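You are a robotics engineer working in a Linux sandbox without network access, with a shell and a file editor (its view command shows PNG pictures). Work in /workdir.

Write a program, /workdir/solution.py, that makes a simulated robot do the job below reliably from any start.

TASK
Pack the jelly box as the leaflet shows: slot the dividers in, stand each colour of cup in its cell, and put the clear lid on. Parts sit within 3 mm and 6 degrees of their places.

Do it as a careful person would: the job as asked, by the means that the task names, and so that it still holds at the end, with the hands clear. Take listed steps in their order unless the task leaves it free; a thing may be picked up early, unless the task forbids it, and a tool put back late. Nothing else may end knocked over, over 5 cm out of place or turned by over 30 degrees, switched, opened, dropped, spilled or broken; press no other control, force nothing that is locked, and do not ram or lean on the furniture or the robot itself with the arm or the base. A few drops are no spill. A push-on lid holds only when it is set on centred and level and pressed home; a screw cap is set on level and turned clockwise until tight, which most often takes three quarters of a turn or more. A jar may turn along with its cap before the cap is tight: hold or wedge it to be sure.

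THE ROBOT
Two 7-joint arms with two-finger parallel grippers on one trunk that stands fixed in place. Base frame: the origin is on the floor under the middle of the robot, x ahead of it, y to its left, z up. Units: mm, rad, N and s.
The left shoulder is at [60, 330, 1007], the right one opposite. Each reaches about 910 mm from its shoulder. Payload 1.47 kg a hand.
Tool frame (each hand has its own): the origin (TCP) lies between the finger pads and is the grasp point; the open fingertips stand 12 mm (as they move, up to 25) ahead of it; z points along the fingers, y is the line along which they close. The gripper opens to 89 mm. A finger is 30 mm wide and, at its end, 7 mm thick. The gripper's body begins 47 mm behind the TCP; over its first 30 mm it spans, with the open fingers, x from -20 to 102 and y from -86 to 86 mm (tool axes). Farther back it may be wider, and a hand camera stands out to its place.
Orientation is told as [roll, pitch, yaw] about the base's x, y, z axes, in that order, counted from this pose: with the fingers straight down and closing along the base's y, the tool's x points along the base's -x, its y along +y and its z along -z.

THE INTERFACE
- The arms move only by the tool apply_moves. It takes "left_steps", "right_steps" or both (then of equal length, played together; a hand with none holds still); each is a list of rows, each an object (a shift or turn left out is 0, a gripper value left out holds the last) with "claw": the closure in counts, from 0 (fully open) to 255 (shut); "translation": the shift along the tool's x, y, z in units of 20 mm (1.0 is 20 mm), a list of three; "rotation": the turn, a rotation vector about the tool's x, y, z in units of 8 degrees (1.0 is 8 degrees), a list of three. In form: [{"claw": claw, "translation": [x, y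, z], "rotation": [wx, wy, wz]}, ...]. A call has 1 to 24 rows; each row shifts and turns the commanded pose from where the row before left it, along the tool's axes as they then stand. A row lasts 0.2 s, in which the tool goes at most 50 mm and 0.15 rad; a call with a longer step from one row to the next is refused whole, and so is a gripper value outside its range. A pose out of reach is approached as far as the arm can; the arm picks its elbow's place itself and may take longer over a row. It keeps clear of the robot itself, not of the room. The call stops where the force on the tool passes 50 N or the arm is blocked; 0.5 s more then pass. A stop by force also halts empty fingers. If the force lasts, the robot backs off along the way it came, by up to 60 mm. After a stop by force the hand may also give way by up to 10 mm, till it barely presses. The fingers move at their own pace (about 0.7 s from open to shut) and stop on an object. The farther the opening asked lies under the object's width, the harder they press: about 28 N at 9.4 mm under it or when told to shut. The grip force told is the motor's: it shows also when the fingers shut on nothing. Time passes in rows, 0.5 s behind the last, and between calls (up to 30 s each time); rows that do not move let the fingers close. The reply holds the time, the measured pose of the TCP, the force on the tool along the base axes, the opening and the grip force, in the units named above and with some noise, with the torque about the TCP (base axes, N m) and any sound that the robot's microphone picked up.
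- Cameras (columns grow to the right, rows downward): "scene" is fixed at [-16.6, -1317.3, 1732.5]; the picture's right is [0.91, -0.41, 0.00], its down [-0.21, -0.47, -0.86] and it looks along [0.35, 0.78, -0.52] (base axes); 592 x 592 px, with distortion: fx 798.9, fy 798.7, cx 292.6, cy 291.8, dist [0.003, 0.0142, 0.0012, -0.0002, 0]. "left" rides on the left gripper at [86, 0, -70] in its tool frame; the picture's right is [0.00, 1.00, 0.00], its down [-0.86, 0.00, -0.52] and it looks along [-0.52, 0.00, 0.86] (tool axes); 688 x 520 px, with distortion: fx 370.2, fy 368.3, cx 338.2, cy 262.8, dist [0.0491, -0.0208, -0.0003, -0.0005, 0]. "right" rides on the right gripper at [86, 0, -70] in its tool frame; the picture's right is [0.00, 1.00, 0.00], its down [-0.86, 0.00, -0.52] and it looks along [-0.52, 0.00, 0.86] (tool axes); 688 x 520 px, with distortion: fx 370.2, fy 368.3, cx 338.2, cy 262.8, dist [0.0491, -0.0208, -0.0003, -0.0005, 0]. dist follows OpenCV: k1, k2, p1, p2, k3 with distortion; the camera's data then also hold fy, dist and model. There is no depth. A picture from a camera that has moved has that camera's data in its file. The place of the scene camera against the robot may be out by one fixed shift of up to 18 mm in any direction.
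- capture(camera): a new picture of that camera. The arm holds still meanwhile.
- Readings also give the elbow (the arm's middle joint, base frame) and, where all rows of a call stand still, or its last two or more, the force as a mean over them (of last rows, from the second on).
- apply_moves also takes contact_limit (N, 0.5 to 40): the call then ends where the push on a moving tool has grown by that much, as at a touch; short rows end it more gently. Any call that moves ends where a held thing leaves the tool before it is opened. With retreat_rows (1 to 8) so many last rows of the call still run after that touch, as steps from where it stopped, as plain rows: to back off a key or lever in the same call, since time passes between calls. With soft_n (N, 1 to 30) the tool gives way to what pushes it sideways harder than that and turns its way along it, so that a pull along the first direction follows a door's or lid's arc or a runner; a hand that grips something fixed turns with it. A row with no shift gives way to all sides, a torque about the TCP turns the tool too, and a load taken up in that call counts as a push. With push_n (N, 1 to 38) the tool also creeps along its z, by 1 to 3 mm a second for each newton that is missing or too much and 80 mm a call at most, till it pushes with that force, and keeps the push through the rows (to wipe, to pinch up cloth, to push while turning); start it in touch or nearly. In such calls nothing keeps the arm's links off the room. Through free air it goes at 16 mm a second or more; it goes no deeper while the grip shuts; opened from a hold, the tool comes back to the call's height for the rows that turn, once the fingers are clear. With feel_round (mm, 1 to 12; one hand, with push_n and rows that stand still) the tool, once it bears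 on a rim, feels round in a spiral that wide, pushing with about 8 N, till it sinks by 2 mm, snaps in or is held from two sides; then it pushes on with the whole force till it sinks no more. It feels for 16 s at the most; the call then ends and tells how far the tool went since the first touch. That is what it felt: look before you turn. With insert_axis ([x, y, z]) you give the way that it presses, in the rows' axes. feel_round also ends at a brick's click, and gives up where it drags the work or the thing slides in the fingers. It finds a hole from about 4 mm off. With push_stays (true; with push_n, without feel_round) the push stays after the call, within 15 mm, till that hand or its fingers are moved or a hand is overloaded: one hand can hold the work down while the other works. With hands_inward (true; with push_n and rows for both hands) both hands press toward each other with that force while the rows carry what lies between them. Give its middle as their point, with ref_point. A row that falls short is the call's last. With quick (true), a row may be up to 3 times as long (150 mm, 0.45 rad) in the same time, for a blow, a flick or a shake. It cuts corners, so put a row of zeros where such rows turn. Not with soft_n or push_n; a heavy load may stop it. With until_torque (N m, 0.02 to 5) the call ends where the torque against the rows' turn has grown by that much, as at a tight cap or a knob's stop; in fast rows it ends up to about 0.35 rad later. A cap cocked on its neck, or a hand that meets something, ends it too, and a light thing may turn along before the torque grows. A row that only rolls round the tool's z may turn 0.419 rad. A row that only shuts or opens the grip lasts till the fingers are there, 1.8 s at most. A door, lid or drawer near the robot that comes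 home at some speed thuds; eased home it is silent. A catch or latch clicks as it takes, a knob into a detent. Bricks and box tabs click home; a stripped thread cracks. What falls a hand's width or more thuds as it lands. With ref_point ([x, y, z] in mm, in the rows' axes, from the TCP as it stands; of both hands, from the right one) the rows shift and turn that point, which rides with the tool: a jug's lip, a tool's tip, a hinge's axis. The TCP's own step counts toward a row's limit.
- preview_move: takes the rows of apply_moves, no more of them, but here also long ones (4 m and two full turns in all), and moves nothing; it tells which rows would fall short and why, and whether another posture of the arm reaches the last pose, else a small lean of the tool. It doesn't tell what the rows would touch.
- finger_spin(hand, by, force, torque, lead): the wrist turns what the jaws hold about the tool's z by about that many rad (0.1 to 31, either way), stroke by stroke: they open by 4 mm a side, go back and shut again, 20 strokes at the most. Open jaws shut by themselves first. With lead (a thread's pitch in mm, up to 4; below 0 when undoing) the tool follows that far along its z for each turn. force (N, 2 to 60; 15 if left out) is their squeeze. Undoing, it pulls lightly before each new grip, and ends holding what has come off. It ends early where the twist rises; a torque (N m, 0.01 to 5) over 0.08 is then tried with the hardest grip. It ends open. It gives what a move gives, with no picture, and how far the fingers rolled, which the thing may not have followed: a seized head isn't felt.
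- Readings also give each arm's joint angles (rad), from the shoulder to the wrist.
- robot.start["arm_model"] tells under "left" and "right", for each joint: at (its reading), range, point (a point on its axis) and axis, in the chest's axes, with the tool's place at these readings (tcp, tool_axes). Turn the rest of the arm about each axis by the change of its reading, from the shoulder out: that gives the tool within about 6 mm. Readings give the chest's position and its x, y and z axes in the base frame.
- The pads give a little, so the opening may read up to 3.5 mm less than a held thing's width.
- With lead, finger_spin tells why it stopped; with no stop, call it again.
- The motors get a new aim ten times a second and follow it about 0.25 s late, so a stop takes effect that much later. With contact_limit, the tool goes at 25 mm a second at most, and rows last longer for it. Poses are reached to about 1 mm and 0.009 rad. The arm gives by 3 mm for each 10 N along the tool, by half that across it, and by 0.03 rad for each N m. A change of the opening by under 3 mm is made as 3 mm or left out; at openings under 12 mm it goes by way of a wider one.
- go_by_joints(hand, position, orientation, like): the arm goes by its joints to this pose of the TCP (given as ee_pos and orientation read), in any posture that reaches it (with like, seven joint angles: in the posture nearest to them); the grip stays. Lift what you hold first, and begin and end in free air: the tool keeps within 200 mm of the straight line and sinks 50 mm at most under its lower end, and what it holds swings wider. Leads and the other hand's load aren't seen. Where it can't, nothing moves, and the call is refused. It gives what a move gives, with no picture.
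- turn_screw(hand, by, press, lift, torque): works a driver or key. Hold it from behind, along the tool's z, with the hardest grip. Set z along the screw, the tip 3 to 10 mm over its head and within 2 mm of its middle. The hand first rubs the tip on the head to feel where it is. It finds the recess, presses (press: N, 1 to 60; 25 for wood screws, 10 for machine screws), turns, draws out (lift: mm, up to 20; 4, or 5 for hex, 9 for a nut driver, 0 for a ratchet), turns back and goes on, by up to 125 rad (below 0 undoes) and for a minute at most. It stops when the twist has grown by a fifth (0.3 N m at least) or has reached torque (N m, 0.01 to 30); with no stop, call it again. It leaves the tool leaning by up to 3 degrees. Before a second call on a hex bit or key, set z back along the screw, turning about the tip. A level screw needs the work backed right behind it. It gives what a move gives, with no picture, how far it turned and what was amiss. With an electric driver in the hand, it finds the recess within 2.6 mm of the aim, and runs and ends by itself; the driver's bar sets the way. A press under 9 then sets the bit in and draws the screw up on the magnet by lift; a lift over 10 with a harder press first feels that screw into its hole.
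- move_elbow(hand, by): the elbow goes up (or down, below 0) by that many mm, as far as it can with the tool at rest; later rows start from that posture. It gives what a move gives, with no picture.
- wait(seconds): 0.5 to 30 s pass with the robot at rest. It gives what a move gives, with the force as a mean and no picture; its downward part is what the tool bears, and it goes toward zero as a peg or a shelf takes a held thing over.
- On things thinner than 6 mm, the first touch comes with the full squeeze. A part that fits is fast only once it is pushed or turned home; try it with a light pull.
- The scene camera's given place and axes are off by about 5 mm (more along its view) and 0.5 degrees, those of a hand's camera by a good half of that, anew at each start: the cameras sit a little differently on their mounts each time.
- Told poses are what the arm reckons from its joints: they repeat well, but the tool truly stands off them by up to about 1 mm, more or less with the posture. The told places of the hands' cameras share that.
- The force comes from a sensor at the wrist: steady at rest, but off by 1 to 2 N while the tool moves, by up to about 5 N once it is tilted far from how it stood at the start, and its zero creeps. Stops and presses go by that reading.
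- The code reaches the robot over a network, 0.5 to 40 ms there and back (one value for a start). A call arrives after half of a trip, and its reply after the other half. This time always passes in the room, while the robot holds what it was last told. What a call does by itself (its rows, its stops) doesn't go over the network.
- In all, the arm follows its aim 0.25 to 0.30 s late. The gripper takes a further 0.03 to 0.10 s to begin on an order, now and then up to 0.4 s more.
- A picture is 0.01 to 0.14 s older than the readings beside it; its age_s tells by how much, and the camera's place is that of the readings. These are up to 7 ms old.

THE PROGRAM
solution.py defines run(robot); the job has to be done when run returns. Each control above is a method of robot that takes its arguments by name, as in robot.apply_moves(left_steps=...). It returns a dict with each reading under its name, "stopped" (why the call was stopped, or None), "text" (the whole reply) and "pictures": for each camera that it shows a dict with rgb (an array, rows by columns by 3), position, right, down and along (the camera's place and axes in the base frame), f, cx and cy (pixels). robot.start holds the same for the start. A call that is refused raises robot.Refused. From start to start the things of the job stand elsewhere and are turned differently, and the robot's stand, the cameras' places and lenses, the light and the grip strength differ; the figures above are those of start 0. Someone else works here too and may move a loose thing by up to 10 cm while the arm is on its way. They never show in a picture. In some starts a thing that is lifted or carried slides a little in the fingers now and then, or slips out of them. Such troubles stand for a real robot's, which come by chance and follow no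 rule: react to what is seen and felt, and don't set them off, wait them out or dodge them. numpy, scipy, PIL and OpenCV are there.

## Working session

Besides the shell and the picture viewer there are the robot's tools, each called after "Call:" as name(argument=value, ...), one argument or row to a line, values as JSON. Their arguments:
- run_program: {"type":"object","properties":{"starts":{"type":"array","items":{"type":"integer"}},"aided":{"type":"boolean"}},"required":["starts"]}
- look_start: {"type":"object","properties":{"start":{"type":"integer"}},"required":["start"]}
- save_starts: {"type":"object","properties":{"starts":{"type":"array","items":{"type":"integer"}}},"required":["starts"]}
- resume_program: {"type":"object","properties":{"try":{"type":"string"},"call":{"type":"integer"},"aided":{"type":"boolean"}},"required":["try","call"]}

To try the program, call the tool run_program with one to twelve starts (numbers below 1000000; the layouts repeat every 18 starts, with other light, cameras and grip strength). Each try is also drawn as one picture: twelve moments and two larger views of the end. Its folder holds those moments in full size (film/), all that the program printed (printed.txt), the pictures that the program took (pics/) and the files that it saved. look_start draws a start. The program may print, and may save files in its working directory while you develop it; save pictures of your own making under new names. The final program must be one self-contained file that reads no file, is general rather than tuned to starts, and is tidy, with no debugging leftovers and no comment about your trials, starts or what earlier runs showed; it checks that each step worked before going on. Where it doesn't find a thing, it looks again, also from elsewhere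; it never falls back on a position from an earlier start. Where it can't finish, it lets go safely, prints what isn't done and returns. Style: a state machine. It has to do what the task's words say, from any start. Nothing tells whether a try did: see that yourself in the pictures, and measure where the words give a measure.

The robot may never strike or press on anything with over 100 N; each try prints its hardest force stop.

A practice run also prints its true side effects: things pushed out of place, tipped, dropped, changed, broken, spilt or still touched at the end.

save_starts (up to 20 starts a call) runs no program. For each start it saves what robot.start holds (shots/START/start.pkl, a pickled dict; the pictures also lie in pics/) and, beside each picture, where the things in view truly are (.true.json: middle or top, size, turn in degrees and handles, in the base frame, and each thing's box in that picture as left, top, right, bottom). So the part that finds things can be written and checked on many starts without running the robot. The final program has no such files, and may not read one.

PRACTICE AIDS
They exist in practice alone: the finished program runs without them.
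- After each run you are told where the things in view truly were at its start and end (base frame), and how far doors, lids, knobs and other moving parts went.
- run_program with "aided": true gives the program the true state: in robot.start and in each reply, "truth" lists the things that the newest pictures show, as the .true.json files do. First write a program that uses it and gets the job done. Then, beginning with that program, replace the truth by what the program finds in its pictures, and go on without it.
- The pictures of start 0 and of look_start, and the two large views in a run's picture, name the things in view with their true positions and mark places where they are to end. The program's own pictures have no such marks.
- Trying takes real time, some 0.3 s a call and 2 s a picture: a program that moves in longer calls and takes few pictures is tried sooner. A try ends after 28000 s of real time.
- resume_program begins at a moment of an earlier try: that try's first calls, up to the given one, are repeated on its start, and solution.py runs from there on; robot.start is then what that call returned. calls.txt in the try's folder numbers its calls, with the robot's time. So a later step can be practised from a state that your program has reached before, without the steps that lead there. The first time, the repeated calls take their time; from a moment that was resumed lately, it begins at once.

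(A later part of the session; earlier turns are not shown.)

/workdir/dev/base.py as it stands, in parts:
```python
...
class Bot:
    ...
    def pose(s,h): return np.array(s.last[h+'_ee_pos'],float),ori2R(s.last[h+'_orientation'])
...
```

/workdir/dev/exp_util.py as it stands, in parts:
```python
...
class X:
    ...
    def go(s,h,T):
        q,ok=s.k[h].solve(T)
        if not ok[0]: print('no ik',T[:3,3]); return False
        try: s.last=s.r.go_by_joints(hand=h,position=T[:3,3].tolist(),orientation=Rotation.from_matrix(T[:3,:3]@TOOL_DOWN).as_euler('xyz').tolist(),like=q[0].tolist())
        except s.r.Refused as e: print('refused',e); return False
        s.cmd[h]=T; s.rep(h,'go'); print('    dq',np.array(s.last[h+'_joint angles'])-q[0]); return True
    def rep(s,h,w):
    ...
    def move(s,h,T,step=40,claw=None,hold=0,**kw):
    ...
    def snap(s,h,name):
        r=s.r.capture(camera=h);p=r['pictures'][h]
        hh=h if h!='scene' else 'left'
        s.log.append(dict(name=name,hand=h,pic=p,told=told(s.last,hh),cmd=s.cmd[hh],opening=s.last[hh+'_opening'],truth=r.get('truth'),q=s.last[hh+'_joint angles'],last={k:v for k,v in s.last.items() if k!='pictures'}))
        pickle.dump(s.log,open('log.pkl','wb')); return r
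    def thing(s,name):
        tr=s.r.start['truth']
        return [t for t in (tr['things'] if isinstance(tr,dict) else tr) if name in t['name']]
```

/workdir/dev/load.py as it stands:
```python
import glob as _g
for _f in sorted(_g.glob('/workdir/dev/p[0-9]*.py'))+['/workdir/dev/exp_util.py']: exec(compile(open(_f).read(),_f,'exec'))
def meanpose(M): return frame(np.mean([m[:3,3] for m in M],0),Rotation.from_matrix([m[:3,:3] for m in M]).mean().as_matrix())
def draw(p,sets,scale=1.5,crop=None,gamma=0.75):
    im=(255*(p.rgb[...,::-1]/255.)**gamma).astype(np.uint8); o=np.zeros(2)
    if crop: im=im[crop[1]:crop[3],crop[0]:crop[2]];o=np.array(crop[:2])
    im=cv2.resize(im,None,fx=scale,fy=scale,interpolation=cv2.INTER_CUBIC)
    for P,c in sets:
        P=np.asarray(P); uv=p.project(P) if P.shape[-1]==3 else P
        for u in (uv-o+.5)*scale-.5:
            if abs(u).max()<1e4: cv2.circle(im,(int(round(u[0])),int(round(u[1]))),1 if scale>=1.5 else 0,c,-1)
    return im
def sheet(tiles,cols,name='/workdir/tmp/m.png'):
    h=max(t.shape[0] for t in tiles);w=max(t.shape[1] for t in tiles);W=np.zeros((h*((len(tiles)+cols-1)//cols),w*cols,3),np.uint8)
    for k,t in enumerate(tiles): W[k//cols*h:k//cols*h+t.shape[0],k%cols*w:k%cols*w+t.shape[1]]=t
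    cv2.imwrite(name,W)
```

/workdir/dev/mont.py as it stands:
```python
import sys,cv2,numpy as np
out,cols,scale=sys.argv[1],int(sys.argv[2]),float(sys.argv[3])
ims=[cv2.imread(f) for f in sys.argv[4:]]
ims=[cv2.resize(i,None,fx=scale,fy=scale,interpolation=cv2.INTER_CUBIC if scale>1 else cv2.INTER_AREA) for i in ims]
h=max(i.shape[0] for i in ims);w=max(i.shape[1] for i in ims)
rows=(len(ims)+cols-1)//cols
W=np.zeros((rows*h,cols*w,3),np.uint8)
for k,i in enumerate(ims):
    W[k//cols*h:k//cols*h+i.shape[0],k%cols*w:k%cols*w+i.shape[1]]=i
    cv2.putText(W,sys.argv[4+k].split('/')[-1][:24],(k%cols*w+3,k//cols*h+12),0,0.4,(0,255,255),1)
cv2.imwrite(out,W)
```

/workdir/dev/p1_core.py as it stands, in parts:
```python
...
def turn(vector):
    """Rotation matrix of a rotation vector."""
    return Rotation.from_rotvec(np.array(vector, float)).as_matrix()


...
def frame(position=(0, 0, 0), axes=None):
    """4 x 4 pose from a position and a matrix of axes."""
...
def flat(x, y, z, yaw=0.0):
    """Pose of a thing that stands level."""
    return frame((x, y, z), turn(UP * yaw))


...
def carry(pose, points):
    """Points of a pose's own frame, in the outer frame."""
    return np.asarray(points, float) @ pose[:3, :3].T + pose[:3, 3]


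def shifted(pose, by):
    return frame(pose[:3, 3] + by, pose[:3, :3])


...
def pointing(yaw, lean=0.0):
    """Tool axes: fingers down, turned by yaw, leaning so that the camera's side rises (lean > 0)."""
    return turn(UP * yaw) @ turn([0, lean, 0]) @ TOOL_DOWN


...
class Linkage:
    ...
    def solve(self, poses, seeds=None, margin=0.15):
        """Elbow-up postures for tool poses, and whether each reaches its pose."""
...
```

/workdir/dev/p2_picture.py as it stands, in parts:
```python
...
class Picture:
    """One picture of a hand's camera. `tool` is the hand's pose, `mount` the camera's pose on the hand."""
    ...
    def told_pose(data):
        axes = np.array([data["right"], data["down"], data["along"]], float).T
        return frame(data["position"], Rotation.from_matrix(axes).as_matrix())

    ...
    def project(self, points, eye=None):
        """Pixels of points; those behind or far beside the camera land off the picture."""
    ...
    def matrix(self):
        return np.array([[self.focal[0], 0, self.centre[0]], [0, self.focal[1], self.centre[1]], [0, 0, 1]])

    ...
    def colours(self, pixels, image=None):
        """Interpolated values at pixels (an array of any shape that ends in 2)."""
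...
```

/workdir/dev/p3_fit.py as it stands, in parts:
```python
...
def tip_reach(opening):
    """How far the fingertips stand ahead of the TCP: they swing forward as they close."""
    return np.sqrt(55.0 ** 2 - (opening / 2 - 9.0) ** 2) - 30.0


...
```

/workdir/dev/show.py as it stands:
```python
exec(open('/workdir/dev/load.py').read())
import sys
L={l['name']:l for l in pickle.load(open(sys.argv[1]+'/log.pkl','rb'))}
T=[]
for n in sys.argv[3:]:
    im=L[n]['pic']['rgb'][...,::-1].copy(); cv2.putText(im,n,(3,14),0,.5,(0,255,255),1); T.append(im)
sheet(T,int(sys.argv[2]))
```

View /workdir/tmp/m.png

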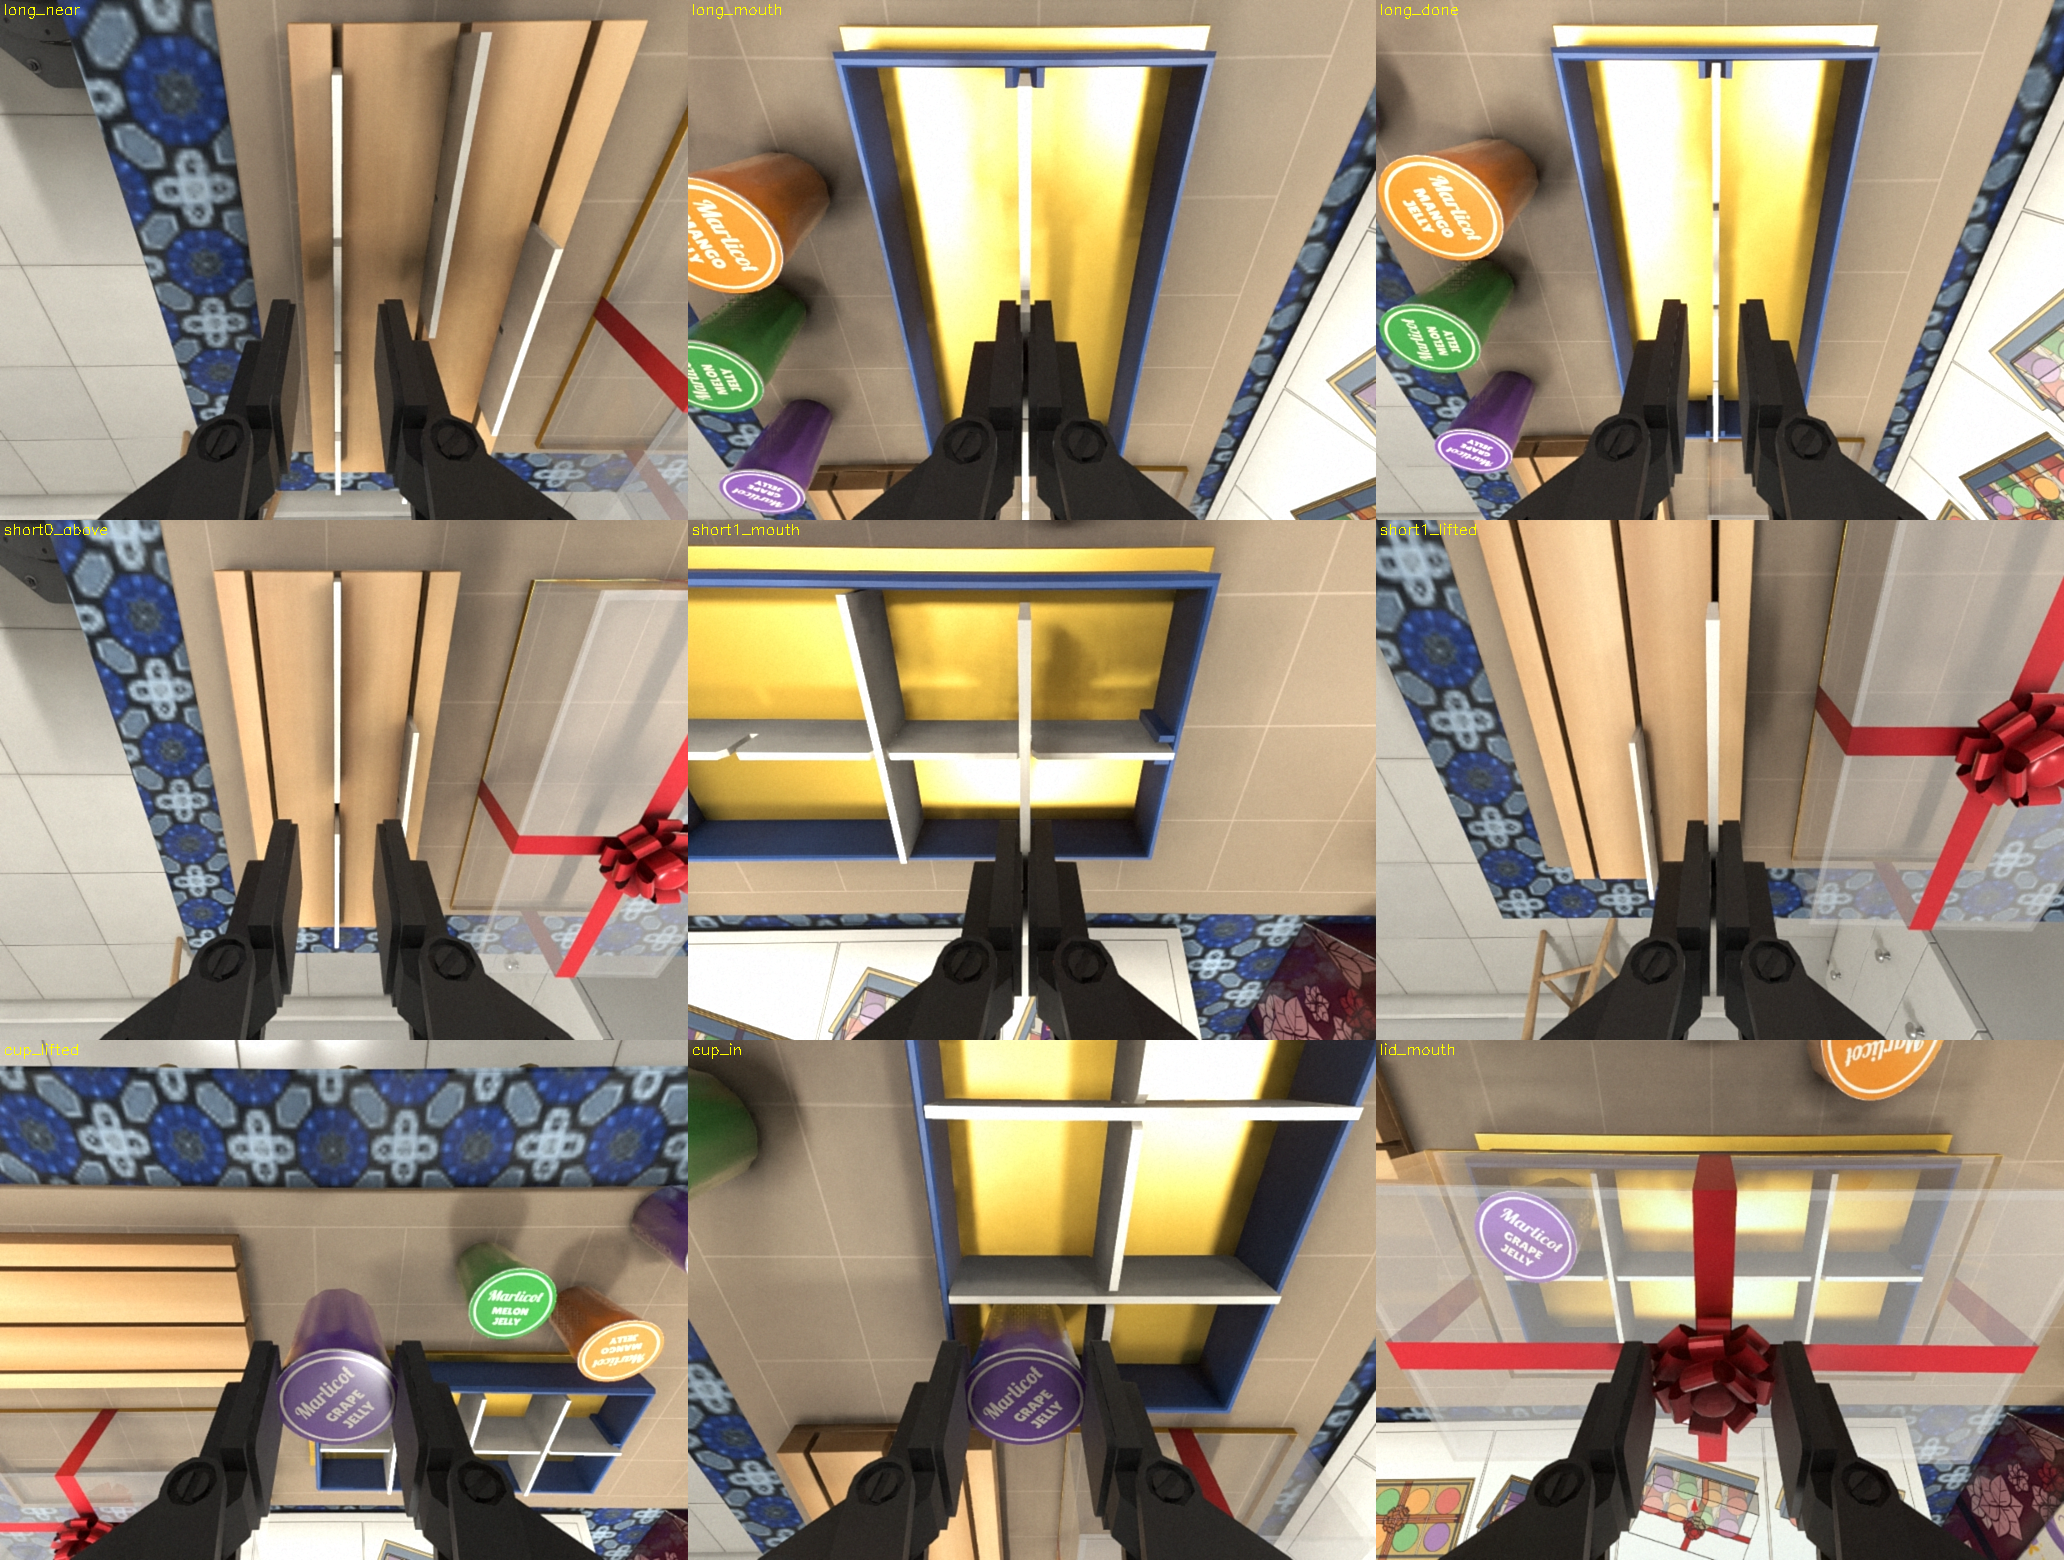

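```bash
cd /workdir; grep -v 'dq\|^go\|tq' runs/005_start0/printed.txt | sed 's/right //; s/  */ /g' | grep '^mv \[65.\.[0-9]* [-0-9.]* 8[012]' | cut -c1-120; grep 'stopped' runs/005_start0/printed.txt | cut -c100-400;  cat > tmp/b.py <<'E'
exec(open('/workdir/dev/load.py').read())
M,B,M0=pickle.load(open('tmp/cal_told_right.pkl','rb'))
L={l['name']:l for l in pickle.load(open('runs/005_start0/log.pkl','rb'))}
def rect(p,T,xs,ys,s=5):
    u,v=np.meshgrid(np.arange(*xs,1/s),np.arange(*ys,1/s))
    im=p.colours(p.project(carry(T,np.stack([u,v,u*0],-1))),p.rgb)[...,::-1].copy()
    for a in range(xs[0]//10*10,xs[1],10):
        for b in range(ys[0]//10*10,ys[1],10): cv2.circle(im,(s*(a-xs[0]),s*(b-ys[0])),3 if a%50==0 and b%50==0 else 1,(0,0,255),-1)
    return im
l=L['grid'];p=Picture(l['pic'],l['told'],M,89)
a=rect(p,B@flat(0,0,34),(-115,115),(-60,60))
n,h,r=pickle.load(open('runs/003_start0/snap_lid_a.pkl','rb'))
im=r['pictures']['right']; q=Picture(im,Picture.told_pose(im),np.eye(4),0)
src=np.float32([[326,391.5],[467.5,393.5],[477,478],[326.5,476.5]])
und=lambda u:cv2.undistortPoints(u.reshape(-1,1,2),q.matrix(),q.dist,P=q.matrix())[:,0]
H=cv2.getPerspectiveTransform(und(src),np.float32([[20,0],[1130,0],[1130,600],[20,600]]))
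b=cv2.warpPerspective(cv2.undistort(im['rgb'],q.matrix(),q.dist),H,(1150,600),flags=cv2.INTER_CUBIC)[...,::-1].copy()
for x in (-75,-25,25,75):
    for y in (-25,25): cv2.circle(b,(575+5*x,300+5*y),92,(0,0,0),1)
sheet([a,b],1)
E
python3 tmp/b.py
```

```text
mv [653.468 16.101 829.5 ] err [-0.068 -0.001 -0.1 ] [ 0.002 -0.003 -0.002] F [0.1, 0.1, 0.0] o 2.3 24.8 t 63.2 
mv [653.468 16.101 824.5 ] err [ 0.032 -0.401 -0.1 ] [ 0.002 -0.003 -0.002] F [0.0, -0.1, -0.3] o 2.3 24.5 t 64.6 
mv [653.468 16.101 819.5 ] err [ 0.132 -0.201 0.2 ] [ 0.002 -0.003 -0.002] F [0.1, 0.0, 0.4] o 2.3 24.2 t 65.9 
mv [653.468 16.101 814.5 ] err [ 0.132 -0.201 -0.2 ] [ 0.002 -0.003 -0.002] F [-0.4, 0.1, 0.5] o 2.3 24.5 t 67.2 
mv [653.468 16.101 809.5 ] err [ 0.432 -0.001 2.5 ] [ 0.002 -0.003 -0.002] F [-1.0, -0.7, 3.9] o 2.3 24.1 t 68.6 
mv [654.347 65.686 829.29 ] err [-0.547 0.914 0.71 ] [ 0.001 -0.001 0.004] F [0.0, 0.2, -0.1] o 2.3 24.3 t 95.3 
mv [654.347 65.686 824.29 ] err [-0.747 0.214 0.11 ] [ 0.001 -0.001 0.004] F [-0.2, 0.1, 0.0] o 2.3 25.0 t 96.6 
mv [654.347 65.686 819.29 ] err [-0.547 0.314 0.21 ] [-0.001 -0.001 0.004] F [0.0, 0.2, -0.1] o 2.3 24.1 t 98.0 
mv [654.347 65.686 814.29 ] err [-0.447 0.414 0.51 ] [ 0.001 -0.001 0.004] F [0.1, 0.1, 0.1] o 2.3 24.7 t 99.3 
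mv [654.347 65.686 809.29 ] err [-0.347 0.614 2.81 ] [ 0.001 -0.003 0.004] F [-0.9, -0.4, 3.4] o 2.3 24.7 t 100.7 
mv [653.078 -34.184 829.29 ] err [ 0.122 0.084 -0.39 ] [ 0.004 0.002 -0. ] F [0.1, 0.3, -0.2] o 2.3 24.4 t 127.7 
mv [653.078 -34.184 824.29 ] err [0.122 0.184 0.01 ] [ 0.004 0.002 -0. ] F [-0.3, 0.2, 0.2] o 2.3 25.0 t 129.0 
mv [653.078 -34.184 819.29 ] err [ 0.122 0.084 -0.09 ] [ 0.004 0.002 -0. ] F [0.0, 0.2, -0.1] o 2.3 23.9 t 130.4 
mv [653.078 -34.184 814.29 ] err [ 0.122 -0.016 -0.29 ] [ 0.004 0.002 -0. ] F [0.0, 0.1, 0.2] o 2.3 25.1 t 131.7 
mv [653.078 -34.184 809.29 ] err [0.422 0.384 2.61 ] [ 0.003 -0.003 -0. ] F [-1.1, -1.1, 4.2] o 2.3 24.6 t 133.0 
 o 36.5 9.4 t 156.2 stopped in row 6 (right hand): the force on the tool changed by as much as was asked; the commanded pose now lies on the row's line, as far along as the tool got
```

View /workdir/tmp/m.png

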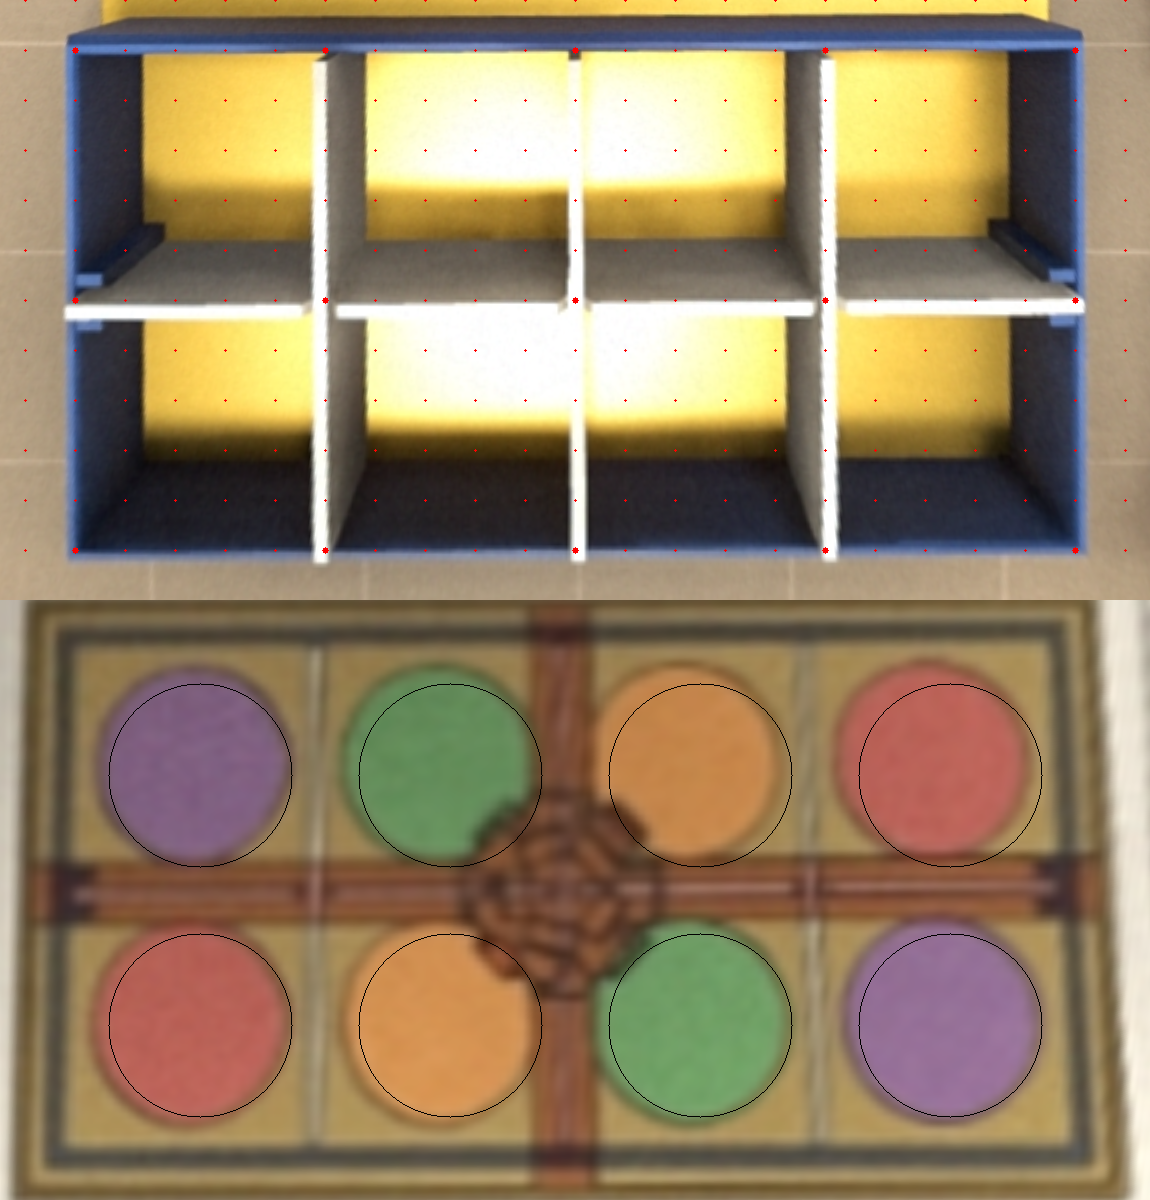

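```bash
cd /workdir
cat > tmp/e3.py <<'E'
def run(robot):
    x=X(robot); rad=np.radians
    x.rep=lambda *a:None
    box=x.thing('box base')[0]; bx,by,_=box['centre']
    park={'left':frame((300,520,1080),pointing(rad(75))),'right':frame((300,-520,1080),pointing(rad(-75)))}
    x.go('left',park['left'])
    import builtins
    for h,ys in (('right',(-270,-20)),('left',(450,180))):
        for px,py in ((400,ys[0]),(560,ys[0]),(560,ys[1]),(400,ys[1])):
            T=frame((px,py-25,1120),pointing(0)); x.go(h,T); x.move(h,T); x.snap(h,'survey'); x.move(h,shifted(T,(0,50,0)),hold=1); x.snap(h,'survey')
        sh=x.k[h].shoulder; az=np.arctan2(by-sh[1],bx-sh[0])
        for yaw,dx,dy,z in [(40,-40,0,250),(40,0,-70,165),(40,0,70,165),(130,0,0,160),(220,0,0,160),(310,0,0,160),(310,0,0,120)]:
            for lean in (0,10,20,30):
                R=turn(np.array([np.sin(az),-np.cos(az),0])*rad(lean))@pointing(az+rad(yaw))
                T=frame((bx,by,769),R)@frame((dx,dy,-z))
                if x.k[h].solve(T)[1][0]:
                    if x.go(h,T): x.move(h,T); x.snap(h,'box')
                    break
        x.go(h,frame((450,ys[1],1100),pointing(az+rad(310))))
        x.go(h,park[h])
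    print('done')
E
sed -i "s/; print('    dq',np.array(s.last\[h+'_joint angles'\])-q\[0\])//" dev/exp_util.py
sed -i "s/pickle.dump(s.log,open('log.pkl','wb')); return r/s.log[-1]['start_truth']=s.r.start.get('truth'); pickle.dump(s.log,open('log.pkl','wb')); return r/" dev/exp_util.py
cat dev/p1_core.py dev/exp_util.py tmp/e3.py > solution.py; df -h /workdir | tail -1
```

```text
/dev/vda        252G  1.6G   80G   2% /
```

Call:
run_program(
  starts=[2,3,7,14,16,12],
  aided=true,
)

```text
start 2: the program ran to its end; ended at 98 s after 87 calls; force stops 0; side effects: none; picture: runs/006_start2/film.png
truly, at the start (base frame, mm): blue gift box base middle [608.0, 123.0, 784.0], turned 3.0 degrees; long divider middle [499.0, -95.0, 789.0], turned -90.0 degrees; short divider middle [535.0, -35.0, 789.0], turned -90.0 degrees; short divider middle [535.0, -155.0, 789.0], turned -90.0 degrees; short divider middle [571.0, -95.0, 789.0], turned -90.0 degrees; red jelly cup middle [419.0, 474.0, 777.0], turned 59.0 degrees; orange jelly cup middle [426.0, 195.0, 777.0], turned 60.0 degrees; green jelly cup middle [471.0, 303.0, 792.0], turned 96.0 degrees; purple jelly cup middle [679.0, 477.0, 792.0], turned 21.0 degrees; red jelly cup middle [727.0, 360.0, 792.0], turned 29.0 degrees; orange jelly cup middle [672.0, 553.0, 783.0], turned 23.0 degrees; green jelly cup middle [524.0, 493.0, 792.0], turned 86.0 degrees; purple jelly cup middle [461.0, 376.0, 792.0], turned 103.0 degrees; clear lid middle [678.0, -95.0, 808.0], turned -90.0 degrees; divider holder middle [535.0, -95.0, 777.0], turned -90.0 degrees; brown work board middle [605.0, 160.0, 764.0], turned -90.0 degrees
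truly, at the end (base frame, mm): blue gift box base middle [608.0, 123.0, 784.0], turned 3.0 degrees; long divider middle [499.0, -95.0, 789.0], turned -90.0 degrees; short divider middle [535.0, -35.0, 789.0], turned -90.0 degrees; short divider middle [535.0, -155.0, 789.0], turned -90.0 degrees; short divider middle [571.0, -95.0, 789.0], turned -90.0 degrees; red jelly cup middle [419.0, 474.0, 777.0], turned 59.0 degrees; orange jelly cup middle [426.0, 195.0, 777.0], turned 60.0 degrees; green jelly cup middle [471.0, 303.0, 792.0], turned 96.0 degrees; purple jelly cup middle [679.0, 477.0, 792.0], turned 21.0 degrees; red jelly cup middle [727.0, 360.0, 792.0], turned 29.0 degrees; orange jelly cup middle [672.0, 553.0, 783.0], turned 23.0 degrees; green jelly cup middle [524.0, 493.0, 792.0], turned 86.0 degrees; purple jelly cup middle [461.0, 376.0, 792.0], turned 103.0 degrees; clear lid middle [678.0, -95.0, 808.0], turned -90.0 degrees
done

start 3: the program ran to its end; ended at 105 s after 87 calls; force stops 0; side effects: none; picture: runs/006_start3/film.png
truly, at the start (base frame, mm): blue gift box base middle [439.0, 53.0, 784.0], turned -36.0 degrees; long divider middle [399.0, -195.0, 789.0], turned -90.0 degrees; short divider middle [435.0, -135.0, 789.0], turned -90.0 degrees; short divider middle [435.0, -255.0, 789.0], turned -90.0 degrees; short divider middle [471.0, -195.0, 789.0], turned -90.0 degrees; red jelly cup middle [625.0, 397.0, 792.0], turned -143.0 degrees; orange jelly cup middle [510.0, 364.0, 792.0], turned 34.0 degrees; green jelly cup middle [319.0, 214.0, 777.0], turned -87.0 degrees; purple jelly cup middle [446.0, 258.0, 792.0], turned -44.0 degrees; red jelly cup middle [376.0, 366.0, 792.0],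 turned 14.0 degrees; orange jelly cup middle [608.0, 243.0, 792.0], turned -22.0 degrees; green jelly cup middle [379.0, 274.0, 792.0], turned -79.0 degrees; purple jelly cup middle [612.0, 312.0, 792.0], turned 32.0 degrees; clear lid middle [578.0, -195.0, 808.0], turned -90.0 degrees; divider holder middle [435.0, -195.0, 777.0], turned -90.0 degrees; brown work board middle [505.0, 60.0, 764.0], turned -90.0 degrees
truly, at the end (base frame, mm): blue gift box base middle [439.0, 53.0, 784.0], turned -36.0 degrees; long divider middle [399.0, -195.0, 789.0], turned -90.0 degrees; short divider middle [435.0, -135.0, 789.0], turned -90.0 degrees; short divider middle [435.0, -255.0, 789.0], turned -90.0 degrees; short divider middle [471.0, -195.0, 789.0], turned -90.0 degrees; red jelly cup middle [625.0, 397.0, 792.0], turned -143.0 degrees; orange jelly cup middle [510.0, 364.0, 792.0], turned 34.0 degrees; green jelly cup middle [319.0, 214.0, 777.0], turned -87.0 degrees; purple jelly cup middle [446.0, 258.0, 792.0], turned -44.0 degrees; red jelly cup middle [376.0, 366.0, 792.0], turned 14.0 degrees; orange jelly cup middle [608.0, 243.0, 792.0], turned -22.0 degrees; green jelly cup middle [379.0, 274.0, 792.0], turned -79.0 degrees; purple jelly cup middle [612.0, 312.0, 792.0], turned 32.0 degrees; clear lid middle [578.0, -195.0, 808.0], turned -90.0 degrees
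done

start 7: the program ran to its end; ended at 102 s after 87 calls; force stops 0; side effects: none; picture: runs/006_start7/film.png
truly, at the start (base frame, mm): blue gift box base middle [625.0, -40.0, 784.0], turned -90.0 degrees; long divider middle [499.0, -295.0, 789.0], turned -90.0 degrees; short divider middle [535.0, -235.0, 789.0], turned -90.0 degrees; short divider middle [535.0, -355.0, 789.0], turned -90.0 degrees; short divider middle [571.0, -295.0, 789.0], turned -90.0 degrees; red jelly cup middle [524.0, 34.0, 792.0], turned -34.0 degrees; orange jelly cup middle [427.0, 144.0, 777.0], turned -64.0 degrees; green jelly cup middle [708.0, 315.0, 792.0], turned 150.0 degrees; purple jelly cup middle [521.0, 299.0, 792.0], turned -131.0 degrees; red jelly cup middle [491.0, -50.0, 792.0], turned 59.0 degrees; orange jelly cup middle [711.0, 242.0, 792.0], turned -103.0 degrees; green jelly cup middle [536.0, 136.0, 792.0], turned -12.0 degrees; purple jelly cup middle [792.0, 151.0, 777.0], turned 61.0 degrees; clear lid middle [678.0, -295.0, 808.0], turned -90.0 degrees; divider holder middle [535.0, -295.0, 777.0], turned -90.0 degrees; brown work board middle [605.0, -40.0, 764.0], turned -90.0 degrees
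truly, at the end (base frame, mm): blue gift box base middle [625.0, -40.0, 784.0], turned -90.0 degrees; long divider middle [499.0, -295.0, 789.0], turned -90.0 degrees; short divider middle [535.0, -235.0, 789.0], turned -90.0 degrees; short divider middle [535.0, -355.0, 789.0], turned -90.0 degrees; short divider middle [571.0, -295.0, 789.0], turned -90.0 degrees; red jelly cup middle [524.0, 34.0, 792.0], turned -34.0 degrees; orange jelly cup middle [427.0, 144.0, 777.0], turned -64.0 degrees; green jelly cup middle [708.0, 315.0, 792.0], turned 150.0 degrees; purple jelly cup middle [521.0, 299.0, 792.0], turned -131.0 degrees; red jelly cup middle [491.0, -50.0, 792.0], turned 59.0 degrees; orange jelly cup middle [711.0, 242.0, 792.0], turned -103.0 degrees; green jelly cup middle [536.0, 136.0, 792.0], turned -12.0 degrees; purple jelly cup middle [792.0, 151.0, 777.0], turned 61.0 degrees; clear lid middle [678.0, -295.0, 808.0], turned -90.0 degrees; divider holder middle [535.0, -295.0, 777.0], turned -90.0 degrees
done

start 14: the program ran to its end; ended at 100 s after 87 calls; force stops 0; side effects: none; picture: runs/006_start14/film.png
truly, at the start (base frame, mm): blue gift box base middle [682.0, 110.0, 784.0], turned 16.0 degrees; long divider middle [599.0, -145.0, 789.0], turned -90.0 degrees; short divider middle [635.0, -85.0, 789.0], turned -90.0 degrees; short divider middle [635.0, -205.0, 789.0], turned -90.0 degrees; short divider middle [671.0, -145.0, 789.0], turned -90.0 degrees; red jelly cup middle [633.0, 240.0, 792.0], turned 72.0 degrees; orange jelly cup middle [579.0, 394.0, 792.0], turned -111.0 degrees; green jelly cup middle [521.0, 277.0, 777.0], turned -64.0 degrees; purple jelly cup middle [726.0,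 262.0, 792.0], turned 169.0 degrees; red jelly cup middle [610.0, 479.0, 792.0], turned 90.0 degrees; orange jelly cup middle [748.0, 369.0, 792.0], turned 65.0 degrees; green jelly cup middle [649.0, 309.0, 792.0], turned 168.0 degrees; purple jelly cup middle [826.0, 423.0, 792.0], turned -126.0 degrees; clear lid middle [778.0, -145.0, 808.0], turned -90.0 degrees; divider holder middle [635.0, -145.0, 777.0], turned -90.0 degrees; brown work board middle [705.0, 110.0, 764.0], turned -90.0 degrees
truly, at the end (base frame, mm): blue gift box base middle [682.0, 110.0, 784.0], turned 16.0 degrees; long divider middle [599.0, -145.0, 789.0], turned -90.0 degrees; short divider middle [635.0, -85.0, 789.0], turned -90.0 degrees; short divider middle [635.0, -205.0, 789.0], turned -90.0 degrees; short divider middle [671.0, -145.0, 789.0], turned -90.0 degrees; red jelly cup middle [633.0, 240.0, 792.0], turned 72.0 degrees; orange jelly cup middle [579.0, 394.0, 792.0], turned -111.0 degrees; green jelly cup middle [521.0, 277.0, 777.0], turned -64.0 degrees; purple jelly cup middle [726.0, 262.0, 792.0], turned 169.0 degrees; red jelly cup middle [610.0, 479.0, 792.0], turned 90.0 degrees; orange jelly cup middle [748.0, 369.0, 792.0], turned 65.0 degrees; green jelly cup middle [649.0, 309.0, 792.0], turned 168.0 degrees; purple jelly cup middle [826.0, 423.0, 792.0], turned -126.0 degrees; clear lid middle [778.0, -145.0, 808.0], turned -90.0 degrees
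done

start 16: the program ran to its end; ended at 101 s after 87 calls; force stops 0; side effects: none; picture: runs/006_start16/film.png
truly, at the start (base frame, mm): blue gift box base middle [625.0, -40.0, 784.0], turned -90.0 degrees; long divider middle [499.0, -295.0, 789.0], turned -90.0 degrees; short divider middle [535.0, -235.0, 789.0], turned -90.0 degrees; short divider middle [535.0, -355.0, 789.0], turned -90.0 degrees; short divider middle [571.0, -295.0, 789.0], turned -90.0 degrees; red jelly cup middle [514.0, 11.0, 792.0], turned 25.0 degrees; orange jelly cup middle [476.0, 278.0, 792.0], turned 84.0 degrees; green jelly cup middle [513.0, 379.0, 777.0], turned 8.0 degrees; purple jelly cup middle [482.0, 209.0, 792.0], turned 176.0 degrees; red jelly cup middle [547.0, 209.0, 792.0], turned 134.0 degrees; orange jelly cup middle [567.0, 123.0, 792.0], turned -22.0 degrees; green jelly cup middle [705.0, 213.0, 792.0], turned 49.0 degrees; purple jelly cup middle [629.0, 378.0, 777.0], turned -174.0 degrees; clear lid middle [678.0, -295.0, 808.0], turned -90.0 degrees; divider holder middle [535.0, -295.0, 777.0], turned -90.0 degrees; brown work board middle [605.0, -40.0, 764.0], turned -90.0 degrees
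truly, at the end (base frame, mm): blue gift box base middle [625.0, -40.0, 784.0], turned -90.0 degrees; long divider middle [499.0, -295.0, 789.0], turned -90.0 degrees; short divider middle [535.0, -235.0, 789.0], turned -90.0 degrees; short divider middle [535.0, -355.0, 789.0], turned -90.0 degrees; short divider middle [571.0, -295.0, 789.0], turned -90.0 degrees; red jelly cup middle [514.0, 11.0, 792.0], turned 25.0 degrees; orange jelly cup middle [476.0, 278.0, 792.0], turned 84.0 degrees; green jelly cup middle [513.0, 379.0, 777.0], turned 8.0 degrees; purple jelly cup middle [629.0, 378.0, 777.0], turned -174.0 degrees; clear lid middle [678.0, -295.0, 808.0], turned -90.0 degrees; divider holder middle [535.0, -295.0, 777.0], turned -90.0 degrees
done

start 12: the program ran to its end; ended at 102 s after 87 calls; force stops 0; side effects: none; picture: runs/006_start12/film.png
truly, at the start (base frame, mm): blue gift box base middle [706.0, -11.0, 784.0], turned -89.0 degrees; long divider middle [549.0, -295.0, 789.0], turned -90.0 degrees; short divider middle [585.0, -235.0, 789.0], turned -90.0 degrees; short divider middle [585.0, -355.0, 789.0], turned -90.0 degrees; short divider middle [621.0, -295.0, 789.0], turned -90.0 degrees; red jelly cup middle [523.0, 192.0, 792.0], turned 137.0 degrees; orange jelly cup middle [580.0, 277.0, 792.0], turned -35.0 degrees; green jelly cup middle [661.0, 144.0, 792.0], turned 64.0 degrees; purple jelly cup middle [491.0, 45.0, 783.0], turned 173.0 degrees; red jelly cup middle [781.0, 143.0, 792.0], turned -116.0 degrees; orange jelly cup middle [715.0, 283.0, 792.0], turned -163.0 degrees; green jelly cup middle [643.0, 352.0, 783.0], turned 107.0 degrees; purple jelly cup middle [538.0, -72.0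, 792.0], turned -126.0 degrees; clear lid middle [728.0, -295.0, 808.0], turned -90.0 degrees; divider holder middle [585.0, -295.0, 777.0], turned -90.0 degrees; brown work board middle [655.0, -40.0, 764.0], turned -90.0 degrees
truly, at the end (base frame, mm): blue gift box base middle [706.0, -11.0, 784.0], turned -89.0 degrees; long divider middle [549.0, -295.0, 789.0], turned -90.0 degrees; short divider middle [585.0, -235.0, 789.0], turned -90.0 degrees; short divider middle [585.0, -355.0, 789.0], turned -90.0 degrees; short divider middle [621.0, -295.0, 789.0], turned -90.0 degrees; red jelly cup middle [523.0, 192.0, 792.0], turned 137.0 degrees; orange jelly cup middle [580.0, 277.0, 792.0], turned -35.0 degrees; green jelly cup middle [661.0, 144.0, 792.0], turned 64.0 degrees; purple jelly cup middle [491.0, 45.0, 783.0], turned 173.0 degrees; red jelly cup middle [781.0, 143.0, 792.0], turned -116.0 degrees; orange jelly cup middle [715.0, 283.0, 792.0], turned -163.0 degrees; green jelly cup middle [643.0, 352.0, 783.0], turned 107.0 degrees; purple jelly cup middle [538.0, -72.0, 792.0], turned -126.0 degrees; clear lid middle [728.0, -295.0, 808.0], turned -90.0 degrees
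done
```

```bash
cd /workdir; du -sh runs/*
```

```text
1.7M	runs/002_start3
23M	runs/003_start0
64M	runs/004_start0
76M	runs/005_start0
51M	runs/006_start12
52M	runs/006_start14
53M	runs/006_start16
54M	runs/006_start2
53M	runs/006_start3
54M	runs/006_start7
```

```bash
cd /workdir; cat > tmp/b.py <<'E'
exec(open('/workdir/dev/load.py').read())
T=[]
for s,idx in ((7,(0,2,8,10,12,14)),(16,(0,12,14))):
    L=[l for l in pickle.load(open(f'runs/006_start{s}/log.pkl','rb')) if l['name']=='survey']
    T+=[cv2.resize(L[i]['pic']['rgb'][...,::-1],None,fx=.85,fy=.85,interpolation=cv2.INTER_AREA) for i in idx]
sheet(T,3)
E
python3 tmp/b.py
```

```text
(no output)
```

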